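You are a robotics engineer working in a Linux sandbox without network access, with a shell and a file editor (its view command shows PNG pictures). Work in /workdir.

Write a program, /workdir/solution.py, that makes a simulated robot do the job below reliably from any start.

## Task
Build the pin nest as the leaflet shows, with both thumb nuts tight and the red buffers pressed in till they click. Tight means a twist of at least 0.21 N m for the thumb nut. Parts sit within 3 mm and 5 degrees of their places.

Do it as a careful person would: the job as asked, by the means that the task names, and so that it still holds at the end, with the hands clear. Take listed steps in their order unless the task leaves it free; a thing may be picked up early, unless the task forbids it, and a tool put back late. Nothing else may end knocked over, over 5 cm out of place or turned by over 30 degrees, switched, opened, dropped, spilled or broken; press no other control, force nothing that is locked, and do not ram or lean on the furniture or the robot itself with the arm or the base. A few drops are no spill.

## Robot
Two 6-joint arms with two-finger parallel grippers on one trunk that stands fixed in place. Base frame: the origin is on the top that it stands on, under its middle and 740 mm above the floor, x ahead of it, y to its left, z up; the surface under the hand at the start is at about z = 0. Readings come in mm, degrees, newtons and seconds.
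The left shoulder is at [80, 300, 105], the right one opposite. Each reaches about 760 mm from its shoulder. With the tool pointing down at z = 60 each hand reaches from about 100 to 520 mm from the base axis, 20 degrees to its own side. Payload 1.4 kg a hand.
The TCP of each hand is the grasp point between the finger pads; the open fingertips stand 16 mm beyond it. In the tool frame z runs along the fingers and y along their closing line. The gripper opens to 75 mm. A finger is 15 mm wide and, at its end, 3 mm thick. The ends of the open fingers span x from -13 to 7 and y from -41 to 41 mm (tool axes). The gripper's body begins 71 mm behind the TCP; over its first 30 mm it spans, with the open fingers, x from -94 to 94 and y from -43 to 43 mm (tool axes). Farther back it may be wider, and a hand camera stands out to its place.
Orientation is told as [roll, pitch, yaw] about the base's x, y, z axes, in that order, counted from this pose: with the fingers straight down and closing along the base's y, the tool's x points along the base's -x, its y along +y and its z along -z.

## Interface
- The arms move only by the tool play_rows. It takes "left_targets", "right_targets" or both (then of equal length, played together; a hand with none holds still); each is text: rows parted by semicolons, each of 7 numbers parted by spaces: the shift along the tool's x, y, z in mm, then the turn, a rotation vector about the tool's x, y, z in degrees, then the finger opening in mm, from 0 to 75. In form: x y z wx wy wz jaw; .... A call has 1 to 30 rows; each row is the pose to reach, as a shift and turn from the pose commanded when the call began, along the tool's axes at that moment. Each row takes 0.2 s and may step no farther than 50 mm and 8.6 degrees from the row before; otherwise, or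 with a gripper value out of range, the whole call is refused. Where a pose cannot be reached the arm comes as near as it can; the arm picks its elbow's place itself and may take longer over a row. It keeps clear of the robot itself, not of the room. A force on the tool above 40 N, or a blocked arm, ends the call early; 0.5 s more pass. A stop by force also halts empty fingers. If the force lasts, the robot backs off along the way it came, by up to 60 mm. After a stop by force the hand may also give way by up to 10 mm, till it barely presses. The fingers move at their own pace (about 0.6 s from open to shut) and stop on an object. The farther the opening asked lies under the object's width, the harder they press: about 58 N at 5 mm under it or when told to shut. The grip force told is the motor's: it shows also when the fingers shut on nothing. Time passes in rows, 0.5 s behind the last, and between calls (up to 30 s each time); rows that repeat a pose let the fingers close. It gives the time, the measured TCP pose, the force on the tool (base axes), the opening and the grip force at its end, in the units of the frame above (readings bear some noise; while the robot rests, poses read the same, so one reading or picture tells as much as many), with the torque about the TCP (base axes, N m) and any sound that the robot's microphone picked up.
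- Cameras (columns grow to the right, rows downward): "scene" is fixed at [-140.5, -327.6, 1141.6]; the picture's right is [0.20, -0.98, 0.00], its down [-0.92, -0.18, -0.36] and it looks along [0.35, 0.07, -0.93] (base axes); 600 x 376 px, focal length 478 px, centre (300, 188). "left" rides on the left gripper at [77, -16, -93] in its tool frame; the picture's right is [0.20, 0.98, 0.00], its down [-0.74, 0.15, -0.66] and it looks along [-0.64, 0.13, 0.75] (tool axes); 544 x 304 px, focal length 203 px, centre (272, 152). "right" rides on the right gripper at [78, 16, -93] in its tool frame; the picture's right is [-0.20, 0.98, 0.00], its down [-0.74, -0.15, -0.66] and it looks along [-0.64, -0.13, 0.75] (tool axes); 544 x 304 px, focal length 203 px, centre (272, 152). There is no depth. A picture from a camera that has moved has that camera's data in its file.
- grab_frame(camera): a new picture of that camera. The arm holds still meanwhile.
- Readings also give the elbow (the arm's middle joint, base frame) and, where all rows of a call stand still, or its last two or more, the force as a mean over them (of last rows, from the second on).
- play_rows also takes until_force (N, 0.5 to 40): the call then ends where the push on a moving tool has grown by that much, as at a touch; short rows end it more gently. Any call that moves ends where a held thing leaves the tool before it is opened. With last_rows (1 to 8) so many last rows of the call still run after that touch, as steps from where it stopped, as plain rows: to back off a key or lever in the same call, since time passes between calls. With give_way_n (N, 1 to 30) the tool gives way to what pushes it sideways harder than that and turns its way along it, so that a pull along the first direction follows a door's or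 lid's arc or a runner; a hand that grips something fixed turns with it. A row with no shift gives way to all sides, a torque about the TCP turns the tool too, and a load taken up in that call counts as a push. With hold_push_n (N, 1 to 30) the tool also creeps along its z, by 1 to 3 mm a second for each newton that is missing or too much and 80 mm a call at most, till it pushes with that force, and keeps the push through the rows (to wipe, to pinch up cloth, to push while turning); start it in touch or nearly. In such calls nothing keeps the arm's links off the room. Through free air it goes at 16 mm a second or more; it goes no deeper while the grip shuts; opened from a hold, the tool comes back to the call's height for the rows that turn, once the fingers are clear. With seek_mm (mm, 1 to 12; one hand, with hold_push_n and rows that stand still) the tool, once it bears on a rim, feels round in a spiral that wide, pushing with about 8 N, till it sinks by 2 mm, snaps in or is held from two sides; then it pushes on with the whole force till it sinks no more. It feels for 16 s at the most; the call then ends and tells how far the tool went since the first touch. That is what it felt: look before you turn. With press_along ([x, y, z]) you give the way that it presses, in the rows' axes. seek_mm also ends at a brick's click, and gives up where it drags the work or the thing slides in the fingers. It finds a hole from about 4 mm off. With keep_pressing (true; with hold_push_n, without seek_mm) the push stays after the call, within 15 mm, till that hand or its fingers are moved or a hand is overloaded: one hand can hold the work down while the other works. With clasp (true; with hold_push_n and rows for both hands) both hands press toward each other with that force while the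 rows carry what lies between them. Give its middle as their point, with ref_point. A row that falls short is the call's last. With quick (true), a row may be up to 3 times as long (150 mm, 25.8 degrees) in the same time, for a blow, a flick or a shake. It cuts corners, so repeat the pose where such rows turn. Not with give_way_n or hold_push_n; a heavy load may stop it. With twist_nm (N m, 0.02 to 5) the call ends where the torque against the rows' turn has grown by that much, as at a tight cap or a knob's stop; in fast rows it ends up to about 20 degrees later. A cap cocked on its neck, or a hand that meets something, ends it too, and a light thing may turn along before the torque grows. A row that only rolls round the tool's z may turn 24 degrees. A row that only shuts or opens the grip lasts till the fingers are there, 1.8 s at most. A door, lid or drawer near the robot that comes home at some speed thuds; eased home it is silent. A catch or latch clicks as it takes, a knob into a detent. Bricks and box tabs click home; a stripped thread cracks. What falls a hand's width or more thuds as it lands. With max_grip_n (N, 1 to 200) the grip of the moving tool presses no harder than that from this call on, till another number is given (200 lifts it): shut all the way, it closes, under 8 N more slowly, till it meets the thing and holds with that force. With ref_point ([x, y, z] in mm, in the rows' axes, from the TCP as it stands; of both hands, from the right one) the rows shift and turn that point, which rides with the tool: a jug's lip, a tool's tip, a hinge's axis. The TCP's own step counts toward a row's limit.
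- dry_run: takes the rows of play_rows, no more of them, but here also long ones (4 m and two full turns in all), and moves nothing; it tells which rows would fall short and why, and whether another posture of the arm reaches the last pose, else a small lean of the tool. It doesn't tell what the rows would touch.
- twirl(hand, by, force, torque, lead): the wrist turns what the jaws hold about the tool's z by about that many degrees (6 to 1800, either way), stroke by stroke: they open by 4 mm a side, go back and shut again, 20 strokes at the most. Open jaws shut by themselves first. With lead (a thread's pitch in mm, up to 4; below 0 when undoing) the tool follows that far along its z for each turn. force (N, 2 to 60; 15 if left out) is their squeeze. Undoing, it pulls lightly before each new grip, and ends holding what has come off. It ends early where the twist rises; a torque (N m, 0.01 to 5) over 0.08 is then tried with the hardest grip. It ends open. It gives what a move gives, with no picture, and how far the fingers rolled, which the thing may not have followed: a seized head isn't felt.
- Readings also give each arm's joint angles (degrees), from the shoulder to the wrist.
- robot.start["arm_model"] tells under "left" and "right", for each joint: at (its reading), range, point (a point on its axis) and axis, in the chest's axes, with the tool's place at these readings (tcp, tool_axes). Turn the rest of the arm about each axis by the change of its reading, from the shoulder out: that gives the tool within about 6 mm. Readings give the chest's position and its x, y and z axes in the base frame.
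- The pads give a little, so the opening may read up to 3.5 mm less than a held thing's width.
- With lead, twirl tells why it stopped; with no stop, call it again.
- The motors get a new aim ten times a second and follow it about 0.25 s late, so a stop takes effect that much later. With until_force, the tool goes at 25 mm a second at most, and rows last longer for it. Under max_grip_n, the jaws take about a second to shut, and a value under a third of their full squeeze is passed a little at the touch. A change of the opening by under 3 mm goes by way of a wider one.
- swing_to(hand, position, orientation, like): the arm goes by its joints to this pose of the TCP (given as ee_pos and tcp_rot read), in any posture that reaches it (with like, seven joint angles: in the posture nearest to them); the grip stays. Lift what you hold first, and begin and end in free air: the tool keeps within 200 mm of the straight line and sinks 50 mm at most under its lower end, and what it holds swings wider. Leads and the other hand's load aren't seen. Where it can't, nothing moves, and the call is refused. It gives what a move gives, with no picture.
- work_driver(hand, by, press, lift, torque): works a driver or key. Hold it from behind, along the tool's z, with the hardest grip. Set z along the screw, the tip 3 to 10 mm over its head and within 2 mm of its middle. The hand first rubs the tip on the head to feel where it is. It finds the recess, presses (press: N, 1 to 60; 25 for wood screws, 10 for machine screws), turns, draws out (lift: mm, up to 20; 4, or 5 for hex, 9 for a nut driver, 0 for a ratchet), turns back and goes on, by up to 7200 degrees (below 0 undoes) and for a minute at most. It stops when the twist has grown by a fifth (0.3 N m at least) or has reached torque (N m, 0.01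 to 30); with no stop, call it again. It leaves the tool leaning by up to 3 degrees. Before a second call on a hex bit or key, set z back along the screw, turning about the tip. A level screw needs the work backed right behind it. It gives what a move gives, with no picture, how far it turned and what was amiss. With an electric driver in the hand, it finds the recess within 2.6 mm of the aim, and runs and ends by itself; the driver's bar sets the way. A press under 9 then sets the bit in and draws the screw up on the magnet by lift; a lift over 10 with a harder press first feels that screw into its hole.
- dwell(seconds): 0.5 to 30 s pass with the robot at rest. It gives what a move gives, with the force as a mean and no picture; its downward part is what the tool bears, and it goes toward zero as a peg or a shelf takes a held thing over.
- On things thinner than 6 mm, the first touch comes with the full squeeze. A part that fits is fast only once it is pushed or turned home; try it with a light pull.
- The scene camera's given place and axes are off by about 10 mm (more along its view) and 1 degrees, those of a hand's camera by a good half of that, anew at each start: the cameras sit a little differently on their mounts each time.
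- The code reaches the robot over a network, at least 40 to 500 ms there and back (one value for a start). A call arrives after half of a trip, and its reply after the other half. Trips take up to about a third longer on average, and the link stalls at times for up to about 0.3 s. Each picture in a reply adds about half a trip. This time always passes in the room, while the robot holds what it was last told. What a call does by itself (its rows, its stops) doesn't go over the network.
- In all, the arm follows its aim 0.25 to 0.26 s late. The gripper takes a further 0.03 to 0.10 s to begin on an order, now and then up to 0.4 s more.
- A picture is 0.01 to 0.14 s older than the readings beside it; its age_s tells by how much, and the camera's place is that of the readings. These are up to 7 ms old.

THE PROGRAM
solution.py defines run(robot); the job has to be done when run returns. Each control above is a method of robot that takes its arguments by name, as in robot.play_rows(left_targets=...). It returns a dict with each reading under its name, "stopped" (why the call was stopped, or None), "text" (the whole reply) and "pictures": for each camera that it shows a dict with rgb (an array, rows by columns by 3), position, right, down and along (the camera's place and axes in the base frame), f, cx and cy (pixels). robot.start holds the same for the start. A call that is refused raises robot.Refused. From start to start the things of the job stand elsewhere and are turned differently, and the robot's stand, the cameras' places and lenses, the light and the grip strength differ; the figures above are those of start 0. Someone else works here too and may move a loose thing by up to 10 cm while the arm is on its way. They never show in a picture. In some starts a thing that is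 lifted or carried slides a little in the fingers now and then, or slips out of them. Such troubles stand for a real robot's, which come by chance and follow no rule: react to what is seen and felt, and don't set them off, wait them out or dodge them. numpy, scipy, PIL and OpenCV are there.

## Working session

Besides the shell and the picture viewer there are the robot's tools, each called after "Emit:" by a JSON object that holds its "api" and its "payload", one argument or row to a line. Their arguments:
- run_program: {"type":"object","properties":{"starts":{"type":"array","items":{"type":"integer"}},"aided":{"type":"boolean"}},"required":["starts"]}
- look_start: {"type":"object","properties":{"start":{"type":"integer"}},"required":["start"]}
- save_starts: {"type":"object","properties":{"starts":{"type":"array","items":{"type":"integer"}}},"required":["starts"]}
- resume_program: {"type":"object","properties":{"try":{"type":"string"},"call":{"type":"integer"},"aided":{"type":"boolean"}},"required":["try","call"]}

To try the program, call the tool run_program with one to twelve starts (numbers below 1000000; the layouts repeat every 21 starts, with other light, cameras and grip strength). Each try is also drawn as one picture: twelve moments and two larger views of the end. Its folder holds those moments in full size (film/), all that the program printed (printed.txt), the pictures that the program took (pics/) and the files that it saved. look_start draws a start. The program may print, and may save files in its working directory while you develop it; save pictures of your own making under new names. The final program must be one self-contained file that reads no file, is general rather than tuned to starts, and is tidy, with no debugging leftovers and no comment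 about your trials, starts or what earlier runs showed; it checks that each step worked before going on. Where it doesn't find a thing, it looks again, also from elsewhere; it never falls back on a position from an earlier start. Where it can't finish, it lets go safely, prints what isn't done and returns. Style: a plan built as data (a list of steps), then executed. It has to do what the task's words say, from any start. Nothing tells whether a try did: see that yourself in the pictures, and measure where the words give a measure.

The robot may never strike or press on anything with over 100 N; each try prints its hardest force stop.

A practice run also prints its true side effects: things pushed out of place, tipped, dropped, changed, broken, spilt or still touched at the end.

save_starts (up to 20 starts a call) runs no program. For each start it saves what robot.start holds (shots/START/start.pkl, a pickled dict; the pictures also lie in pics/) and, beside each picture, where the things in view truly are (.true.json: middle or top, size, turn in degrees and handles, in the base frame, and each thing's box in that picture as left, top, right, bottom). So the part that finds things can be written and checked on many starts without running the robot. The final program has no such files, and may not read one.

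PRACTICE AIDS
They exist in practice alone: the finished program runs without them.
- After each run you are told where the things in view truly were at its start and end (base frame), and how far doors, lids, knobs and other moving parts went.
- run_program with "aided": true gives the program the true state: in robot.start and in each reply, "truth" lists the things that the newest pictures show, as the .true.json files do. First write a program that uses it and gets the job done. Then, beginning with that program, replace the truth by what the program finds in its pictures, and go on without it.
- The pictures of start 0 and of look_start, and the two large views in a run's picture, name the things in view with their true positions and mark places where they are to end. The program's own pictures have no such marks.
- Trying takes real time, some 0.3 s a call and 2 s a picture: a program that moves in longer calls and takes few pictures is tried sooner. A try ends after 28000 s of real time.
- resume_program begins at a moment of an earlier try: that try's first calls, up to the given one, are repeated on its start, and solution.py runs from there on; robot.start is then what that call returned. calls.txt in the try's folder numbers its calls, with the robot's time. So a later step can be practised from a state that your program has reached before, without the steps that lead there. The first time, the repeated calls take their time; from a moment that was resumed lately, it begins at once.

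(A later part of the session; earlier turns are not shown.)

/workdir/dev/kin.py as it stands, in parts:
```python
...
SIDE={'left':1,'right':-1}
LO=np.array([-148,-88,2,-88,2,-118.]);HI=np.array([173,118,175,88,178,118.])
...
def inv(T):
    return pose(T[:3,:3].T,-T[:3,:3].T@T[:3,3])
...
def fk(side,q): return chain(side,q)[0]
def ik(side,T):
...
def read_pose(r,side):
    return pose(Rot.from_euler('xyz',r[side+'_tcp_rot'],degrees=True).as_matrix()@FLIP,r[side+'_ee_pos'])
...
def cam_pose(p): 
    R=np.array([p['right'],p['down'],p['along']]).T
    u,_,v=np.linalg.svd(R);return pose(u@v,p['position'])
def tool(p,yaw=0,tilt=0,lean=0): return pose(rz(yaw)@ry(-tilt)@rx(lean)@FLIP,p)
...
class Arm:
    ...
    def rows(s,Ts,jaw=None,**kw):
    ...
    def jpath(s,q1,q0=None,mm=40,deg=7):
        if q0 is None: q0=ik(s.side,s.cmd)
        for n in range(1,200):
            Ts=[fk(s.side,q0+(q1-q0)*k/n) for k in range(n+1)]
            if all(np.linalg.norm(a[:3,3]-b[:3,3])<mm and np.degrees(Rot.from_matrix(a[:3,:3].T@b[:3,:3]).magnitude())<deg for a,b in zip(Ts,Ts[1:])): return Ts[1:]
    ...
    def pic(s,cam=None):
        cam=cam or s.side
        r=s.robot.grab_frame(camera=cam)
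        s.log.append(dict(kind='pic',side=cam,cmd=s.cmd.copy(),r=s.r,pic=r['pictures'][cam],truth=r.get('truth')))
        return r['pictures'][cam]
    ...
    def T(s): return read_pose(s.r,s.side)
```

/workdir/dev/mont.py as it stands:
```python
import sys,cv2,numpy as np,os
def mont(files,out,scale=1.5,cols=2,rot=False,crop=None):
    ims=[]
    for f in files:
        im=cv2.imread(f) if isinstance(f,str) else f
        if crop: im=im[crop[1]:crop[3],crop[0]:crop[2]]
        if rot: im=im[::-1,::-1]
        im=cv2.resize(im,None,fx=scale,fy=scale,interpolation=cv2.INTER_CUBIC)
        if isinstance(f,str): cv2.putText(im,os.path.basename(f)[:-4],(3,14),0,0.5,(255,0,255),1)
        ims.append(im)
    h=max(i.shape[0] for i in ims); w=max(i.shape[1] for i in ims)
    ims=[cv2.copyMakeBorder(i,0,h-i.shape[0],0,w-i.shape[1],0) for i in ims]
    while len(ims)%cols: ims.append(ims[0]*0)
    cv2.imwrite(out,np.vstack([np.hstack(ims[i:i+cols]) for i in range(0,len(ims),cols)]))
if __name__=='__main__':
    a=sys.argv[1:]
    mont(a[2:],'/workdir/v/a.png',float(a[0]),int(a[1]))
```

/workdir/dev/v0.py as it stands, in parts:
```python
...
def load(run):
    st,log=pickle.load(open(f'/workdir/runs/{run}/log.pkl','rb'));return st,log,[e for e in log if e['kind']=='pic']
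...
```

View /workdir/v/a.png

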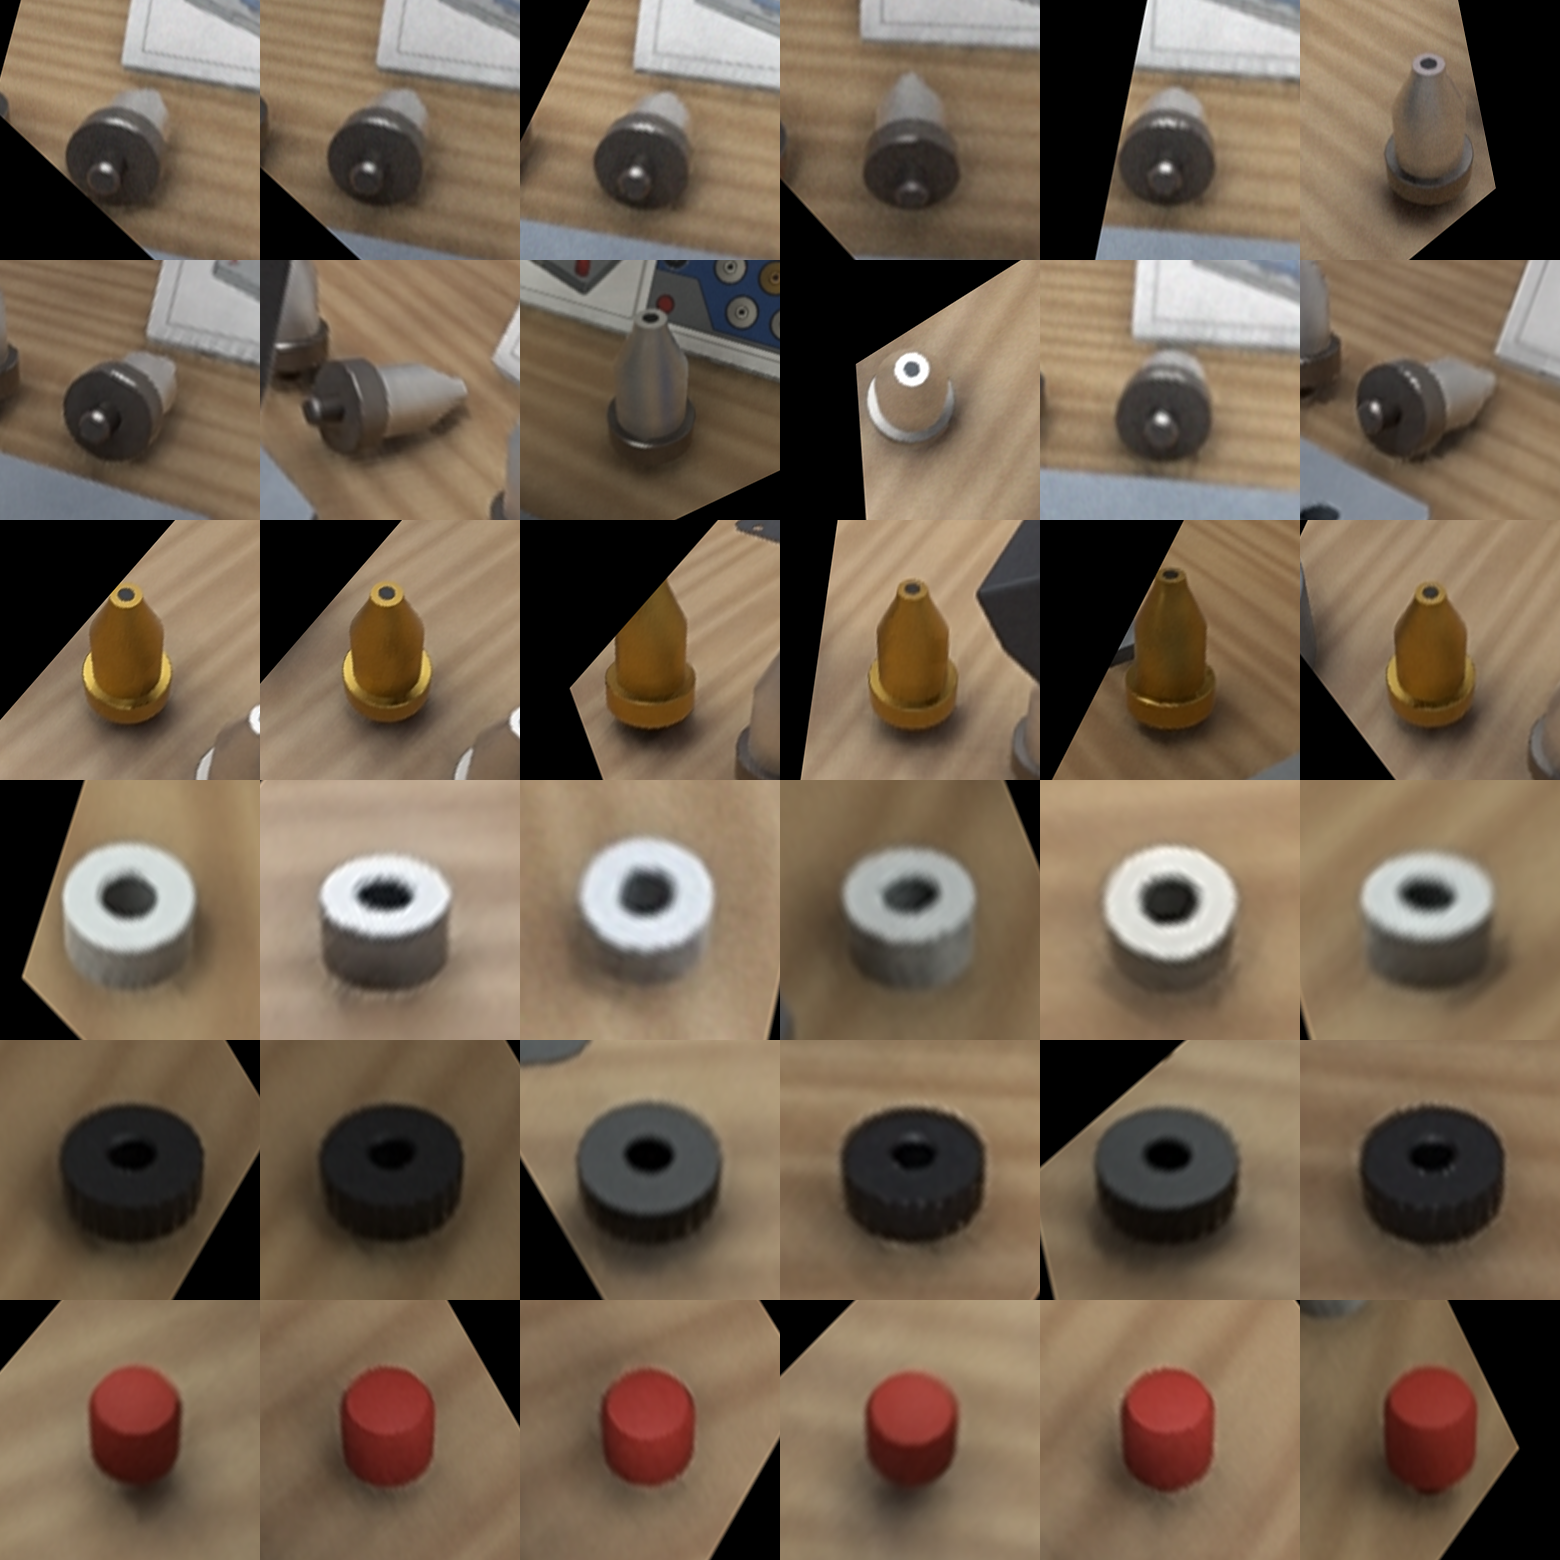

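```bash
cd /workdir/dev; cat > t8.py <<'EOF'
from v0 import *
st=load('005_start16')[0]
h='right';M=inv(read_pose(st,h))@cam_pose(st['pictures'][h]);print(M)
ray=np.array([0,-60/203,1]);ray/=np.linalg.norm(ray)
for roll in [0,60,90,-90,110,-110]:
  for H in [280,340,400]:
    for rad in [150,260]:
        def f(x):
            q=np.array([0,*x,roll]);C=fk(h,q)@M;d=C[:3,:3]@ray;P=C[:3,3]-d*C[2,3]/d[2]
            return [(C[2,3]-H),(C[0,3]-60-rad)*.3,d[1]*100,(d[0]-.25)*100]
        r=least_squares(f,[0,80,70,90],bounds=(LO[1:5]+5,HI[1:5]-5));q=np.array([0,*r.x,roll]);T=fk(h,q);C=T@M;d=C[:3,:3]@ray
        print(roll,H,rad,q.round(0),'tcp',(T[:3,3]-[60,-300,0]).round(0),'cam',(C[:3,3]-[60,-300,0]).round(0),'ray',d,'hit',(C[:3,3]-d*C[2,3]/d[2]-[60,-300,0]).round(0)[:2])
EOF
python3 t8.py | sed 's/  */ /g'
```

```text
[[ -0.2 -0.74 -0.64 78. ]
 [ 0.98 -0.15 -0.13 16.12]
 [ -0. -0.66 0.75 -94.08]
 [ 0. 0. 0. 1. ]]
0 280 150 [ 0. -1. 94. 83. 82. 0.] tcp [238. 23. 176.] cam [153. 26. 265.] ray [ 0.47 0.04 -0.88] hit [296. 39.]
0 280 260 [ 0. 13. 76. 83. 82. 0.] tcp [313. 22. 182.] cam [223. 26. 266.] ray [ 0.52 0.04 -0.85] hit [386. 38.]
0 340 150 [ 0. -4. 76. 83. 80. 0.] tcp [276. 29. 265.] cam [166. 29. 320.] ray [ 0.75 0.08 -0.66] hit [529. 67.]
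0 340 260 [ 0. 9. 62. 83. 81. 0.] tcp [338. 27. 269.] cam [226. 28. 321.] ray [ 0.77 0.06 -0.64] hit [611. 60.]
0 400 150 [ 0. -6. 55. 83. 81. 0.] tcp [287. 27. 381.] cam [164. 28. 387.] ray [ 0.95 0.07 -0.31] hit [1355. 110.]
0 400 260 [ 0. 10. 38. 83. 82. 0.] tcp [359. 23. 384.] cam [236. 26. 388.] ray [ 0.96 0.04 -0.29] hit [1509. 85.]
60 280 150 [ 0. -19. 117. 75. 67. 60.] tcp [189. 101. 168.] cam [150. 133. 280.] ray [ 0.25 -0. -0.97] hit [222. 133.]
60 280 260 [ 0. 5. 96. 72. 67. 60.] tcp [299. 101. 168.] cam [260. 133. 280.] ray [ 0.25 -0. -0.97] hit [332. 133.]
60 340 150 [ 0. -16. 102. 83. 64. 60.] tcp [205. 106. 226.] cam [159. 134. 337.] ray [ 0.31 0.04 -0.95] hit [269. 148.]
60 340 260 [ 0. 6. 82. 83. 65. 60.] tcp [301. 104. 227.] cam [258. 133. 338.] ray [ 0.29 0.02 -0.96] hit [359. 141.]
60 400 150 [ 0. -12. 88. 83. 59. 60.] tcp [237. 119. 288.] cam [171. 135. 391.] ray [ 0.47 0.14 -0.87] hit [382. 195.]
60 400 260 [ 0. 5. 72. 83. 60. 60.] tcp [315. 117. 287.] cam [251. 135. 391.] ray [ 0.46 0.12 -0.88] hit [455. 188.]
90 280 150 [ 0. -38. 131. 68. 66. 90.] tcp [174. 108. 164.] cam [150. 141. 280.] ray [ 0.25 -0. -0.97] hit [222. 141.]
90 280 260 [ 0. -13. 117. 56. 66. 90.] tcp [284. 108. 164.] cam [260. 141. 280.] ray [ 0.25 -0. -0.97] hit [332. 141.]
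90 340 150 [ 0. -34. 115. 79. 66. 90.] tcp [174. 108. 224.] cam [150. 141. 340.] ray [ 0.25 -0. -0.97] hit [238. 141.]
90 340 260 [ 0. -11. 102. 70. 66. 90.] tcp [284. 108. 224.] cam [260. 141. 340.] ray [ 0.25 -0. -0.97] hit [348. 141.]
90 400 150 [ 0. -27. 100. 83. 64. 90.] tcp [198. 113. 282.] cam [164. 141. 398.] ray [ 0.33 0.04 -0.94] hit [302. 159.]
90 400 260 [ 0. -7. 84. 83. 66. 90.] tcp [285. 108. 283.] cam [260. 141. 400.] ray [ 0.25 0. -0.97] hit [366. 142.]
-90 280 150 [ 0. -27. 124. 74. 114. -90.] tcp [ 186. -108. 167.] cam [ 150. -141. 280.] ray [ 0.25 0. -0.97] hit [ 222. -141.]
-90 280 260 [ 0. -2. 106. 67. 114. -90.] tcp [ 296. -108. 167.] cam [ 260. -141. 280.] ray [ 0.25 0. -0.97] hit [ 332. -141.]
-90 340 150 [ 0. -23. 109. 83. 115. -90.] tcp [ 196. -111. 226.] cam [ 157. -141. 339.] ray [ 0.28 -0.02 -0.96] hit [ 257. -149.]
-90 340 260 [ 0. -1. 90. 81. 114. -90.] tcp [ 296. -108. 227.] cam [ 260. -141. 340.] ray [ 0.25 0. -0.97] hit [ 348. -141.]
-90 400 150 [ 0. -18. 95. 83. 120. -90.] tcp [ 230. -121. 286.] cam [ 173. -142. 394.] ray [ 0.42 -0.1 -0.9 ] hit [ 358. -186.]
-90 400 260 [ 0. 0. 79. 83. 118. -90.] tcp [ 312. -118. 286.] cam [ 260. -142. 395.] ray [ 0.39 -0.08 -0.92] hit [ 427. -174.]
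110 280 150 [ 0. -52. 138. 67. 69. 110.] tcp [164. 99. 161.] cam [150. 128. 280.] ray [ 0.25 0. -0.97] hit [222. 128.]
110 280 260 [ 0. -24. 128. 49. 69. 110.] tcp [274. 99. 161.] cam [260. 128. 280.] ray [ 0.25 -0. -0.97] hit [332. 128.]
110 340 150 [ 0. -46. 122. 77. 69. 110.] tcp [164. 99. 221.] cam [150. 128. 340.] ray [ 0.25 0. -0.97] hit [238. 128.]
110 340 260 [ 0. -23. 114. 62. 69. 110.] tcp [274. 99. 221.] cam [260. 128. 340.] ray [ 0.25 0. -0.97] hit [348. 128.]
110 400 150 [ 0. -39. 107. 83. 68. 110.] tcp [176. 101. 280.] cam [158. 128. 399.] ray [ 0.28 0.01 -0.96] hit [276. 134.]
110 400 260 [ 0. -19. 97. 75. 69. 110.] tcp [274. 99. 281.] cam [260. 128. 400.] ray [ 0.25 -0. -0.97] hit [363. 128.]
-110 280 150 [ 0. -40. 132. 70. 114. -110.] tcp [ 175. -106. 164.] cam [ 150. -139. 280.] ray [ 0.25 -0. -0.97] hit [ 222. -139.]
-110 280 260 [ 0. -14. 119. 58. 114. -110.] tcp [ 285. -106. 164.] cam [ 260. -139. 280.] ray [ 0.25 -0. -0.97] hit [ 332. -139.]
-110 340 150 [ 0. -36. 117. 81. 114. -110.] tcp [ 175. -106. 224.] cam [ 150. -139. 340.] ray [ 0.25 0. -0.97] hit [ 238. -139.]
-110 340 260 [ 0. -13. 104. 71. 114. -110.] tcp [ 285. -106. 224.] cam [ 260. -139. 340.] ray [ 0.25 0. -0.97] hit [ 348. -139.]
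-110 400 150 [ 0. -29. 102. 83. 117. -110.] tcp [ 205. -112. 283.] cam [ 167. -140. 397.] ray [ 0.34 -0.05 -0.94] hit [ 313. -160.]
-110 400 260 [ 0. -9. 87. 83. 115. -110.] tcp [ 289. -107. 284.] cam [ 261. -139. 399.] ray [ 0.27 -0.01 -0.96] hit [ 372. -143.]
```

```bash
cd /workdir; cat >> dev/kin.py <<'EOF'
def settle(a,q,n=2,**kw):
    P=a.jpath(np.array(q,float));return a.rows(P+[P[-1]]*n,**kw)
EOF
cat > solution.py <<'EOF'
import sys,pickle,time
sys.path.insert(0,'/workdir/dev')
from kin import *
def run(robot):
    log=[]
    arms={h:Arm(robot,h,log) for h in SIDE}
    t0=time.time()
    for h,a in arms.items():
        settle(a,[a.q[0],-5,90,78,90,0]);a.pic()
        settle(a,[-20,-12,98,76,90,0],jaw=0)
    arms['left'].pic('scene')
    for h,a in arms.items():
        for q in [[q1,-12,98,76,66,90] for q1 in(-105,-65,-25,15,50)]+[[q1,0,92,82,90,0] for q1 in (55,0,-55)]+[[q1,-5,90,81,115,-90] for q1 in(-60,-20,20,60)]:
            r=settle(a,q);a.pic()
            if np.abs(a.q-q).max()>4: print(h,q,a.q,r['text'][:200])
        settle(a,[-20,-12,98,76,90,0])
    print('real %.0f'%(time.time()-t0))
    pickle.dump((robot.start,log),open('log.pkl','wb'))
EOF
```

```text
(no output)
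```

Emit:
{"api": "run_program", "payload": {
  "starts": [21,22,23,24],
  "aided": true
}}

```text
start 21: the program ran to its end; ended at 89 s after 57 calls; force stops 0; side effects: none; picture: runs/006_start21/film.png
truly, at the start (base frame, mm): brass datum pin middle [163.0, 20.0, 35.0], turned -61.0 degrees; steel nest pin middle [462.0, -312.0, 35.0], turned -5.0 degrees; steel nest pin middle [110.0, -142.0, 35.0], turned 127.0 degrees; steel nest pin middle [172.0, -214.0, 35.0], turned 73.0 degrees; steel nest pin middle [431.0, -149.0, 35.0], turned 172.0 degrees; steel nest pin middle [280.0, 107.0, 35.0], turned 86.0 degrees; steel nest pin middle [451.0, 29.0, 35.0], turned -103.0 degrees; keeper plate middle [413.0, -600.0, 20.0], turned -92.0 degrees; spacer sleeve middle [64.0, -455.0, 6.0], turned -99.0 degrees; spacer sleeve middle [176.0, -419.0, 6.0], turned 8.0 degrees; thumb nut middle [170.0, -349.0, 8.0], turned -1.0 degrees; push-in buffer middle [272.0, -695.0, 15.0], turned 123.0 degrees; thumb nut middle [138.0, -465.0, 8.0], turned 83.0 degrees; push-in buffer middle [58.0, -693.0, 15.0], turned 15.0 degrees; window cover middle [385.0, 330.0, 8.0], turned -90.0 degrees; white light module middle [350.0, 215.0, 15.0], turned -90.0 degrees
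truly, at the end (base frame, mm): brass datum pin middle [163.0, 20.0, 35.0], turned -61.0 degrees; steel nest pin middle [462.0, -312.0, 35.0], turned -5.0 degrees; steel nest pin middle [110.0, -142.0, 35.0], turned 127.0 degrees; steel nest pin middle [172.0, -214.0, 35.0], turned 73.0 degrees; steel nest pin middle [431.0, -149.0, 35.0], turned 172.0 degrees; steel nest pin middle [280.0, 107.0, 35.0], turned 86.0 degrees; steel nest pin middle [451.0, 29.0, 35.0], turned -103.0 degrees; keeper plate middle [413.0, -600.0, 20.0], turned -92.0 degrees; spacer sleeve middle [64.0, -455.0, 6.0], turned -99.0 degrees; spacer sleeve middle [176.0, -419.0, 6.0], turned 8.0 degrees; push-in buffer middle [272.0, -695.0, 15.0], turned 123.0 degrees; thumb nut middle [138.0, -465.0, 8.0], turned 83.0 degrees; push-in buffer middle [58.0, -693.0, 15.0], turned 15.0 degrees; ring light housing middle [240.0, 330.0, 14.0], turned -90.0 degrees; nest base middle [310.0, -300.0, 24.0], turned -90.0 degrees; window cover middle [385.0, 330.0, 8.0], turned -90.0 degrees
real 92

start 22: the program ran to its end; ended at 115 s after 57 calls; force stops 0; side effects: none; picture: runs/006_start22/film.png
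truly, at the start (base frame, mm): brass datum pin middle [438.0, 91.0, 35.0], turned 149.0 degrees; steel nest pin middle [118.0, 458.0, 16.0], turned 77.0 degrees; steel nest pin middle [386.0, 397.0, 35.0], turned 125.0 degrees; steel nest pin middle [283.0, 511.0, 16.0], turned 134.0 degrees; steel nest pin middle [513.0, 461.0, 35.0], turned -92.0 degrees; steel nest pin middle [419.0, 221.0, 35.0], turned -15.0 degrees; steel nest pin middle [422.0, 161.0, 35.0], turned -87.0 degrees; keeper plate middle [400.0, -147.0, 20.0], turned -83.0 degrees; spacer sleeve middle [200.0, 93.0, 6.0], turned -18.0 degrees; spacer sleeve middle [231.0, -85.0, 6.0], turned -160.0 degrees; thumb nut middle [228.0, -347.0, 8.0], turned -68.0 degrees; push-in buffer middle [86.0, -96.0, 15.0], turned 108.0 degrees; thumb nut middle [196.0, 149.0, 8.0], turned 92.0 degrees; push-in buffer middle [464.0, 30.0, 15.0], turned -109.0 degrees; plate rest middle [400.0, -147.0, 8.0], turned -83.0 degrees; buffer holder middle [245.0, -235.0, 8.0], turned -90.0 degrees
truly, at the end (base frame, mm): brass datum pin middle [438.0, 91.0, 35.0], turned 149.0 degrees; steel nest pin middle [118.0, 458.0, 16.0], turned 77.0 degrees; steel nest pin middle [283.0, 511.0, 16.0], turned 134.0 degrees; steel nest pin middle [419.0, 221.0, 35.0], turned -15.0 degrees; steel nest pin middle [422.0, 161.0, 35.0], turned -87.0 degrees; keeper plate middle [400.0, -147.0, 20.0], turned -83.0 degrees; spacer sleeve middle [200.0, 93.0, 6.0], turned -18.0 degrees; spacer sleeve middle [231.0, -85.0, 6.0], turned -160.0 degrees; thumb nut middle [228.0, -347.0, 8.0], turned -68.0 degrees; push-in buffer middle [86.0, -96.0, 15.0], turned 108.0 degrees; thumb nut middle [196.0, 149.0, 8.0], turned 92.0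 degrees; push-in buffer middle [464.0, 30.0, 15.0], turned -109.0 degrees; pin holder middle [243.0, 369.0, 9.0], turned -101.0 degrees; buffer holder middle [245.0, -235.0, 8.0], turned -90.0 degrees; white light module middle [300.0, 565.0, 15.0], turned -90.0 degrees; red light module middle [250.0, 565.0, 15.0], turned -90.0 degrees
real 111

start 23: the program ran to its end; ended at 95 s after 57 calls; force stops 0; side effects: none; picture: runs/006_start23/film.png
truly, at the start (base frame, mm): brass datum pin middle [444.0, -132.0, 35.0], turned 47.0 degrees; steel nest pin middle [145.0, 180.0, 16.0], turned 134.0 degrees; steel nest pin middle [443.0, 94.0, 35.0], turned -74.0 degrees; steel nest pin middle [438.0, -49.0, 35.0], turned 144.0 degrees; steel nest pin middle [86.0, -10.0, 35.0], turned 179.0 degrees; steel nest pin middle [354.0, 299.0, 35.0], turned 9.0 degrees; steel nest pin middle [145.0, 248.0, 35.0], turned -169.0 degrees; keeper plate middle [408.0, -377.0, 20.0], turned -85.0 degrees; spacer sleeve middle [161.0, -158.0, 6.0], turned 106.0 degrees; spacer sleeve middle [256.0, -365.0, 6.0], turned -92.0 degrees; thumb nut middle [144.0, -228.0, 8.0], turned -80.0 degrees; push-in buffer middle [197.0, -515.0, 15.0], turned -126.0 degrees; thumb nut middle [165.0, -34.0, 8.0], turned 15.0 degrees; push-in buffer middle [210.0, -214.0, 15.0], turned -126.0 degrees; red light module middle [350.0, 365.0, 15.0], turned -90.0 degrees; plate rest middle [408.0, -377.0, 8.0], turned -85.0 degrees
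truly, at the end (base frame, mm): brass datum pin middle [444.0, -132.0, 35.0], turned 47.0 degrees; steel nest pin middle [145.0, 180.0, 16.0], turned 134.0 degrees; steel nest pin middle [443.0, 94.0, 35.0], turned -74.0 degrees; steel nest pin middle [438.0, -49.0, 35.0], turned 144.0 degrees; steel nest pin middle [86.0, -10.0, 35.0], turned 179.0 degrees; steel nest pin middle [145.0, 248.0, 35.0], turned -169.0 degrees; keeper plate middle [408.0, -377.0, 20.0], turned -85.0 degrees; spacer sleeve middle [161.0, -158.0, 6.0], turned 106.0 degrees; spacer sleeve middle [256.0, -365.0, 6.0], turned -92.0 degrees; thumb nut middle [144.0, -228.0, 8.0], turned -80.0 degrees; push-in buffer middle [197.0, -515.0, 15.0], turned -126.0 degrees; thumb nut middle [165.0, -34.0, 8.0], turned 15.0 degrees; push-in buffer middle [210.0, -214.0, 15.0], turned -126.0 degrees; white light module middle [300.0, 365.0, 15.0], turned -90.0 degrees; red light module middle [250.0, 365.0, 15.0], turned -90.0 degrees; red light module middle [300.0, 415.0, 15.0], turned -90.0 degrees
real 96

start 24: the program ran to its end; ended at 110 s after 57 calls; force stops 0; side effects: none; picture: runs/006_start24/film.png
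truly, at the start (base frame, mm): brass datum pin middle [301.0, 91.0, 35.0], turned 54.0 degrees; steel nest pin middle [124.0, 49.0, 35.0], turned 2.0 degrees; steel nest pin middle [99.0, -48.0, 35.0], turned -73.0 degrees; steel nest pin middle [139.0, -209.0, 35.0], turned 114.0 degrees; steel nest pin middle [136.0, -137.0, 35.0], turned -116.0 degrees; steel nest pin middle [448.0, -109.0, 35.0], turned -131.0 degrees; keeper plate middle [396.0, -618.0, 20.0], turned -100.0 degrees; spacer sleeve middle [191.0, -232.0, 6.0], turned -1.0 degrees; spacer sleeve middle [425.0, -333.0, 6.0], turned 96.0 degrees; thumb nut middle [120.0, -699.0, 8.0], turned -169.0 degrees; push-in buffer middle [63.0, -471.0, 15.0], turned -144.0 degrees; thumb nut middle [433.0, -248.0, 8.0], turned -116.0 degrees; push-in buffer middle [153.0, -352.0, 15.0], turned -28.0 degrees; window cover middle [385.0, 330.0, 8.0], turned -90.0 degrees; white light module middle [350.0, 215.0, 15.0], turned -90.0 degrees; nest base middle [310.0, -300.0, 24.0], turned -90.0 degrees
truly, at the end (base frame, mm): brass datum pin middle [301.0, 91.0, 35.0], turned 54.0 degrees; steel nest pin middle [124.0, 49.0, 35.0], turned 2.0 degrees; steel nest pin middle [217.0, -465.0, 35.0], turned -2.0 degrees; steel nest pin middle [99.0, -48.0, 35.0], turned -73.0 degrees; steel nest pin middle [139.0, -209.0, 35.0], turned 114.0 degrees; steel nest pin middle [136.0, -137.0, 35.0], turned -116.0 degrees; steel nest pin middle [448.0, -109.0, 35.0], turned -131.0 degrees; keeper plate middle [396.0, -618.0, 20.0], turned -100.0 degrees; spacer sleeve middle [191.0, -232.0, 6.0], turned -1.0 degrees; spacer sleeve middle [425.0, -333.0, 6.0], turned 96.0 degrees; thumb nut middle [120.0, -699.0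, 8.0], turned -169.0 degrees; push-in buffer middle [63.0, -471.0, 15.0], turned -144.0 degrees; thumb nut middle [433.0, -248.0, 8.0], turned -116.0 degrees; push-in buffer middle [153.0, -352.0, 15.0], turned -28.0 degrees; ring light housing middle [240.0, 330.0, 14.0], turned -90.0 degrees; nest base middle [310.0, -300.0, 24.0], turned -90.0 degrees
real 106
```

```bash
cd /workdir; ls runs; df -h . | tail -1
```

```text
003_start7
004_start7
005_start16
005_start5
006_start21
006_start22
006_start23
006_start24
/dev/vda        252G  1.8G   80G   3% /
```

```bash
cd /workdir; python3 dev/mont.py 0.8 4 $(ls runs/006_start22/pics/*.png | tail -25)
```

```text
(no output)
```

View /workdir/v/a.png

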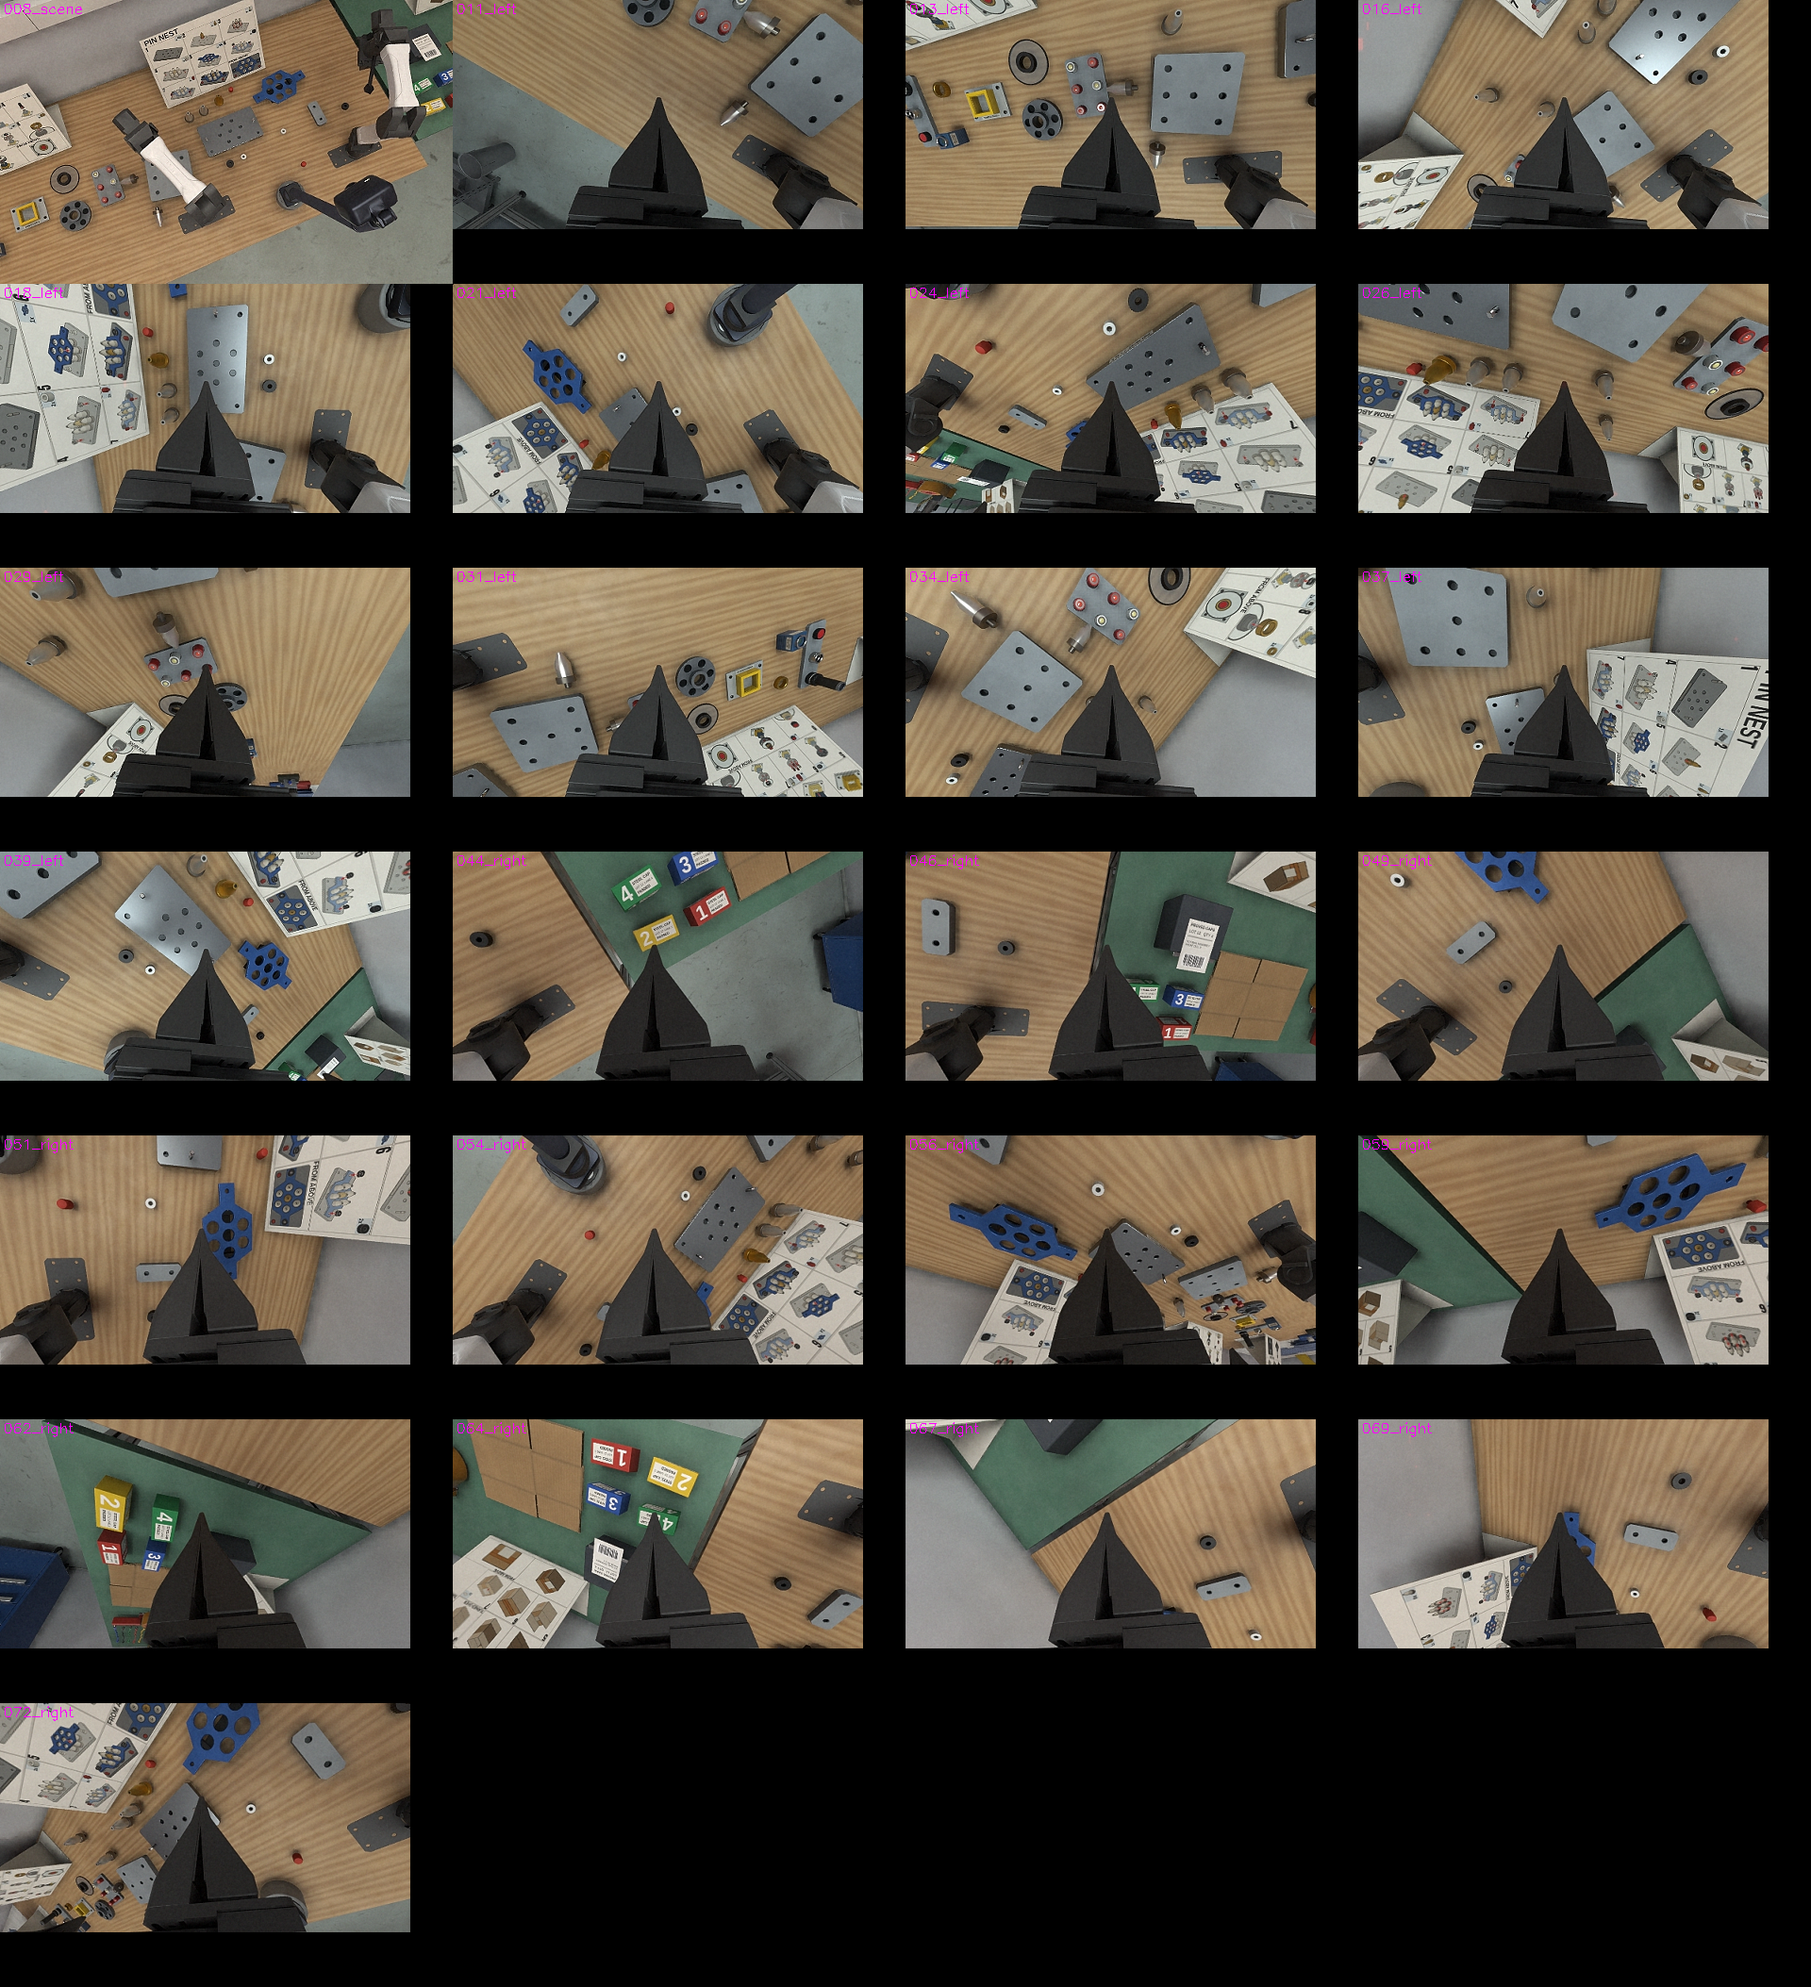

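```bash
cd /workdir; cat > solution.py <<'EOF'
import sys,pickle,time
sys.path.insert(0,'/workdir/dev')
from kin import *
def run(robot):
    log=[]
    arms={h:Arm(robot,h,log) for h in SIDE}
    L,R=arms['left'],arms['right']
    for h,a in arms.items():
        settle(a,[-75 if h=='right' else -100,0,80,80,90,0])
        for j in (75,60,45,30,20,10,0):
            a.rows([a.cmd]*4,jaw=j);a.pic()
    L.jaw=30;R.jaw=0
    settle(L,[0,-5,90,78,90,0]);settle(R,[0,-5,90,78,90,0])
    settle(R,ik('right',tool([215,-135,205],62,40)))
    for yaw,tilt,lean in [(-40,10,0),(30,0,0),(-130,0,0)]:
        q=ik('left',tool([280,40,125],yaw,tilt,lean));print(q)
        settle(L,q);R.pic();L.pic()
    settle(L,[0,-5,90,78,90,0])
    R.jaw=75
    for p,yaw,tilt in [([330,-300,120],0,5),([330,-230,110],30,10),([330,-330,115],-30,10),([235,-190,60],0,20),([235,-190,120],0,20),([160,-150,110],55,10),([160,-150,50],55,20),([160,-150,110],55,10),([300,-100,110],40,10),([395,-135,60],25,25),([300,-100,130],40,10)]:
        q=ik('right',tool(p,yaw,tilt));print(q)
        settle(R,q);R.pic()
    pickle.dump((robot.start,log),open('log.pkl','wb'))
EOF
cd dev; python3 -c "
from kin import *
for yaw,tilt,lean in [(-40,10,0),(30,0,0),(-130,0,0)]: print(ik('left',tool([280,40,125],yaw,tilt,lean)))
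print(ik('right',tool([215,-135,205],62,40)))"
```

```text
[49.36785475 15.40013811 86.1345069  68.59607908 91.6196887   9.22800278]
[42.67930556 17.40913993 84.44480671 78.14605335 90.         72.67930556]
[ 56.86539939  17.32941131  84.54945994  78.12112875  90.
 -73.13460061]
[ 39.76194087 -32.84628964 115.13671841  59.87355234  75.92057892
 -17.39111454]
```

Emit:
{"api": "run_program", "payload": {
  "starts": [16],
  "aided": true
}}

```text
start 16: the program ran to its end; ended at 80 s after 65 calls; force stops 0; side effects: none; picture: runs/007_start16/film.png
truly, at the start (base frame, mm): brass datum pin middle [102.0, 24.0, 35.0], turned 104.0 degrees; steel nest pin middle [441.0, 91.0, 35.0], turned -100.0 degrees; steel nest pin middle [126.0, 210.0, 35.0], turned -50.0 degrees; steel nest pin middle [166.0, 20.0, 35.0], turned -60.0 degrees; steel nest pin middle [426.0, 255.0, 35.0], turned 145.0 degrees; steel nest pin middle [300.0, 329.0, 35.0], turned -12.0 degrees; steel nest pin middle [440.0, 191.0, 16.0], turned 80.0 degrees; keeper plate middle [399.0, -312.0, 20.0], turned -85.0 degrees; spacer sleeve middle [133.0, -120.0, 6.0], turned 61.0 degrees; thumb nut middle [446.0, -95.0, 8.0], turned -89.0 degrees; push-in buffer middle [276.0, -200.0, 15.0], turned 177.0 degrees; thumb nut middle [439.0, -150.0, 8.0], turned 90.0 degrees; push-in buffer middle [142.0, -425.0, 15.0], turned 15.0 degrees; plate rest middle [399.0, -312.0, 8.0], turned -85.0 degrees; red light module middle [350.0, 415.0, 15.0], turned -90.0 degrees; pin holder middle [300.0, 210.0, 9.0], turned -90.0 degrees
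truly, at the end (base frame, mm): brass datum pin middle [102.0, 24.0, 35.0], turned 104.0 degrees; steel nest pin middle [441.0, 91.0, 35.0], turned -100.0 degrees; steel nest pin middle [126.0, 210.0, 35.0], turned -50.0 degrees; steel nest pin middle [166.0, 20.0, 35.0], turned -60.0 degrees; steel nest pin middle [426.0, 255.0, 35.0], turned 145.0 degrees; steel nest pin middle [300.0, 329.0, 35.0], turned -12.0 degrees; steel nest pin middle [440.0, 191.0, 16.0], turned 80.0 degrees; keeper plate middle [399.0, -312.0, 20.0], turned -85.0 degrees; spacer sleeve middle [204.0, -253.0, 6.0], turned 21.0 degrees; spacer sleeve middle [133.0, -120.0, 6.0], turned 61.0 degrees; thumb nut middle [446.0, -95.0, 8.0], turned -89.0 degrees; thumb nut middle [439.0, -150.0, 8.0], turned 90.0 degrees; push-in buffer middle [142.0, -425.0, 15.0], turned 15.0 degrees; nest base middle [310.0, -50.0, 24.0], turned -90.0 degrees; pin holder middle [300.0, 210.0, 9.0], turned -90.0 degrees; red light module middle [350.0, 415.0, 15.0], turned -90.0 degrees
[49.36785475 15.40013811 86.1345069  68.59607908 91.6196887   9.22800278]
[42.67930556 17.40913993 84.44480671 78.14605335 90.         72.67930556]
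[ 56.86539939  17.32941131  84.54945994  78.12112875  90.
 -73.13460061]
[  0.           4.49668722 100.39239962  70.11091317  90.
  -0.        ]
[ 15.28847264   1.87082701 105.18507665  63.26562689  87.47252836
 -14.49751213]
[ -7.50653919   0.21738089 105.71248635  64.8172166   93.80919158
  22.18509722]
[ 34.59757357 -21.07183351 136.06646505  48.32684288 101.19811489
  32.9509757 ]
[ 34.59757357 -22.12586678 123.01250138  62.43483982 101.19811489
  32.9509757 ]
[ 56.21271002 -20.0145244  123.49492603  66.52179304  90.21056964
   1.19429161]
[ 56.43341266 -29.20667226 143.14645828  46.06597661  90.49021084
   1.34700017]
[ 56.21271002 -20.0145244  123.49492603  66.52179304  90.21056964
   1.19429161]
[39.81416868  9.16052386 97.17770526 63.66182242 89.96773079 -0.18300814]
[ 26.33026439  10.66996812 108.74245155  35.59349525  90.56215254
   1.20566766]
[39.81416868  9.13696381 92.66097474 68.20211299 89.96773079 -0.18300814]
```

```bash
cd /workdir; ls runs/007_start16/pics/*.png | xargs -n1 basename | tr '\n' ' '; python3 dev/mont.py 1.5 2 $(ls runs/007_start16/pics/*.png | sed -n '18,23p')
```

```text
000_left.png 000_right.png 000_scene.png 004_left.png 006_left.png 008_left.png 010_left.png 013_left.png 015_left.png 017_left.png 021_right.png 023_right.png 025_right.png 028_right.png 030_right.png 032_right.png 034_right.png 041_right.png 042_left.png 045_right.png 046_left.png 049_right.png 050_left.png 054_right.png 056_right.png 058_right.png 061_right.png 063_right.png 065_right.png 068_right.png 070_right.png 072_right.png 075_right.png 077_right.png 
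```

View /workdir/v/a.png

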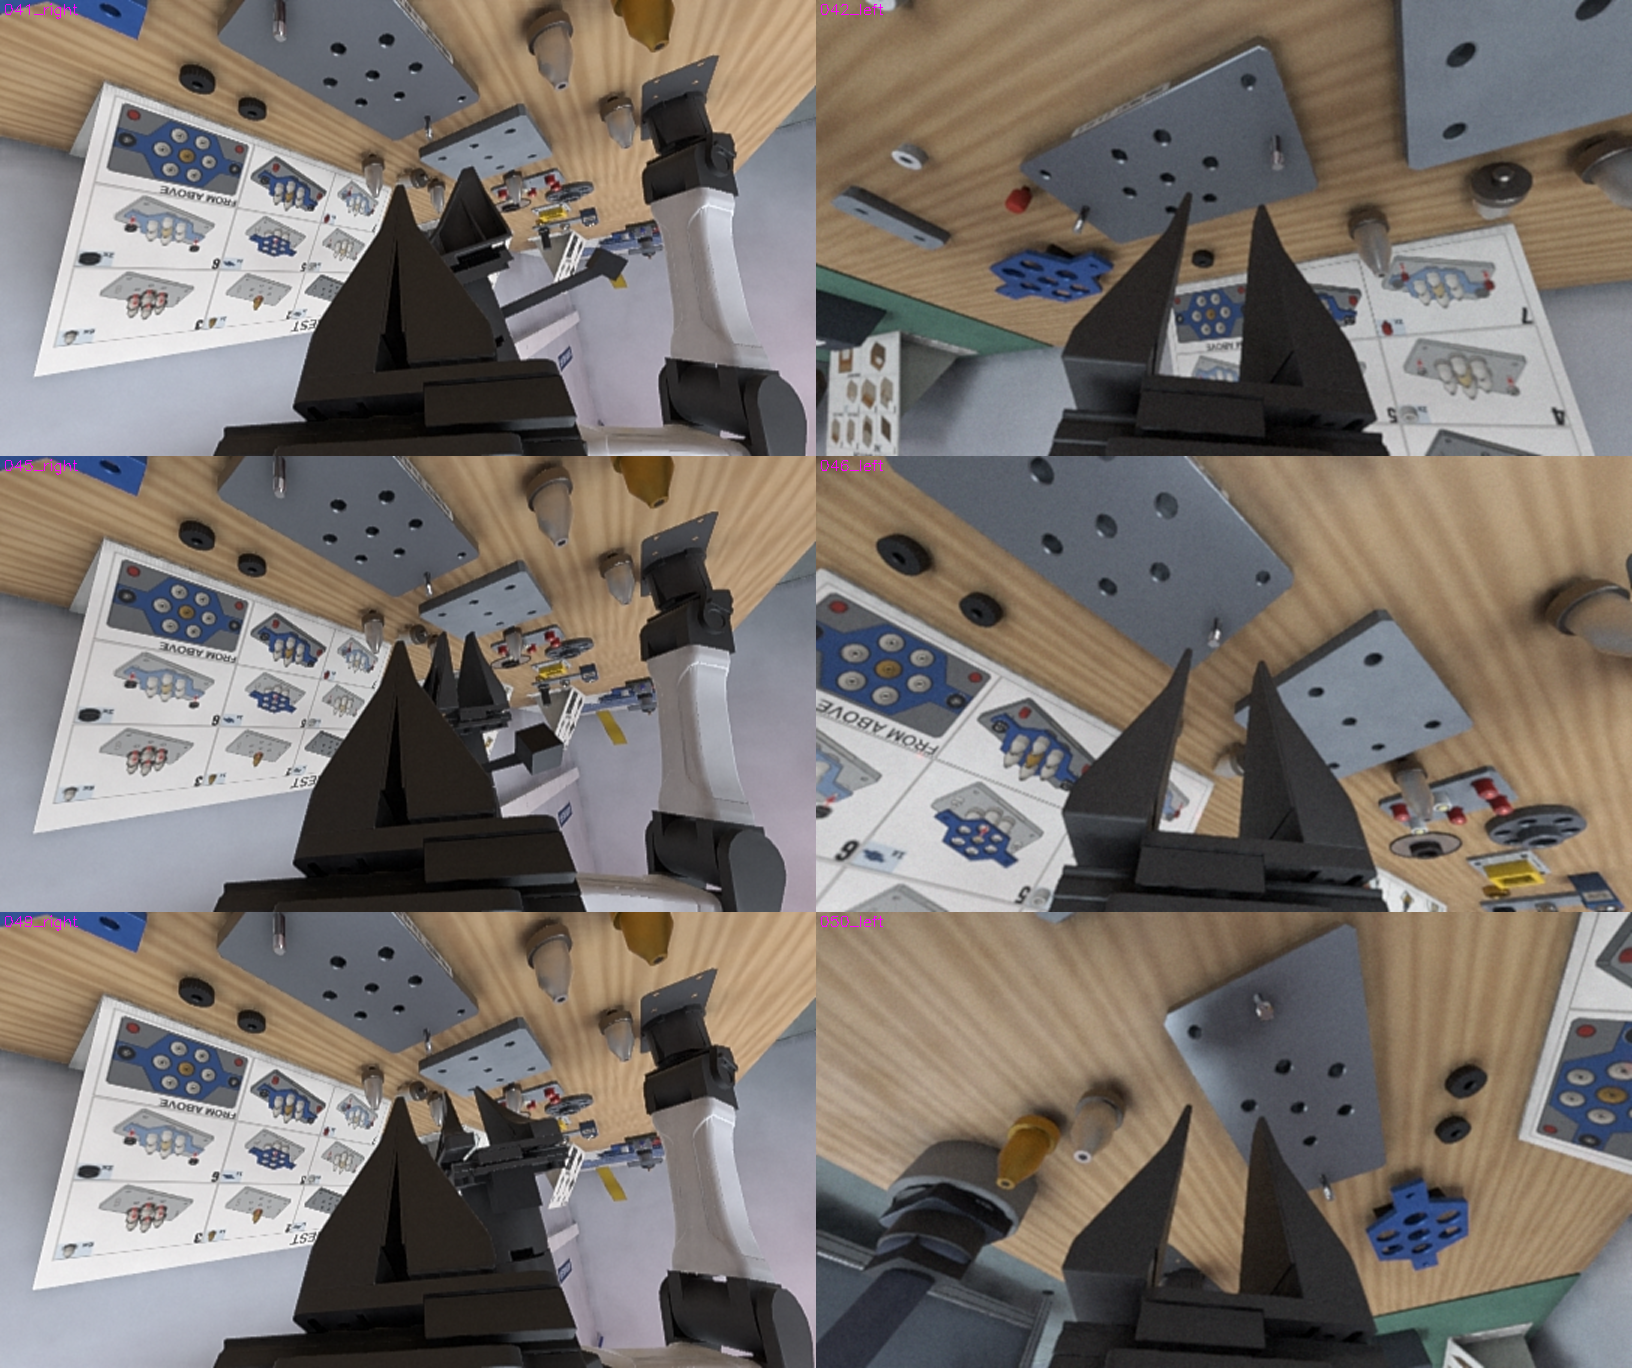

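```bash
cd /workdir/dev; cat > t9.py <<'EOF'
from v0 import *
from mont import mont
st,log,pics=load('007_start16')
ims=[]
for i in [0,3,7,10]:
    e=pics[i];im=(255*(e['pic']['rgb'][...,::-1]/255.)**.55).astype(np.uint8)
    im=cv2.resize(im[100:,70:470],None,fx=2.4,fy=2.4,interpolation=cv2.INTER_CUBIC)
    for u in range(100,470,50): cv2.line(im,(int((u+.5-70)*2.4),0),(int((u+.5-70)*2.4),12),(0,0,255));cv2.putText(im,str(u),(int((u-70)*2.4),24),0,.4,(0,0,255))
    for v in range(150,304,50): cv2.line(im,(0,int((v+.5-100)*2.4)),(12,int((v+.5-100)*2.4)),(0,0,255));cv2.putText(im,str(v),(14,int((v-100)*2.4)),0,.4,(0,0,255))
    ims.append(im);print(e['side'],e['r'][e['side']+'_gripper_width'])
mont(ims,'/workdir/v/a.png',1,2)
print([e['r'][e['side']+'_gripper_width'] for e in pics[:14]])
EOF
python3 t9.py
```

```text
left 74.9
left 29.9
right 74.9
right 29.9
[74.9, 60.1, 45.0, 29.9, 20.0, 9.9, 0.0, 74.9, 60.1, 45.0, 29.9, 20.0, 9.9, 0.0]
```

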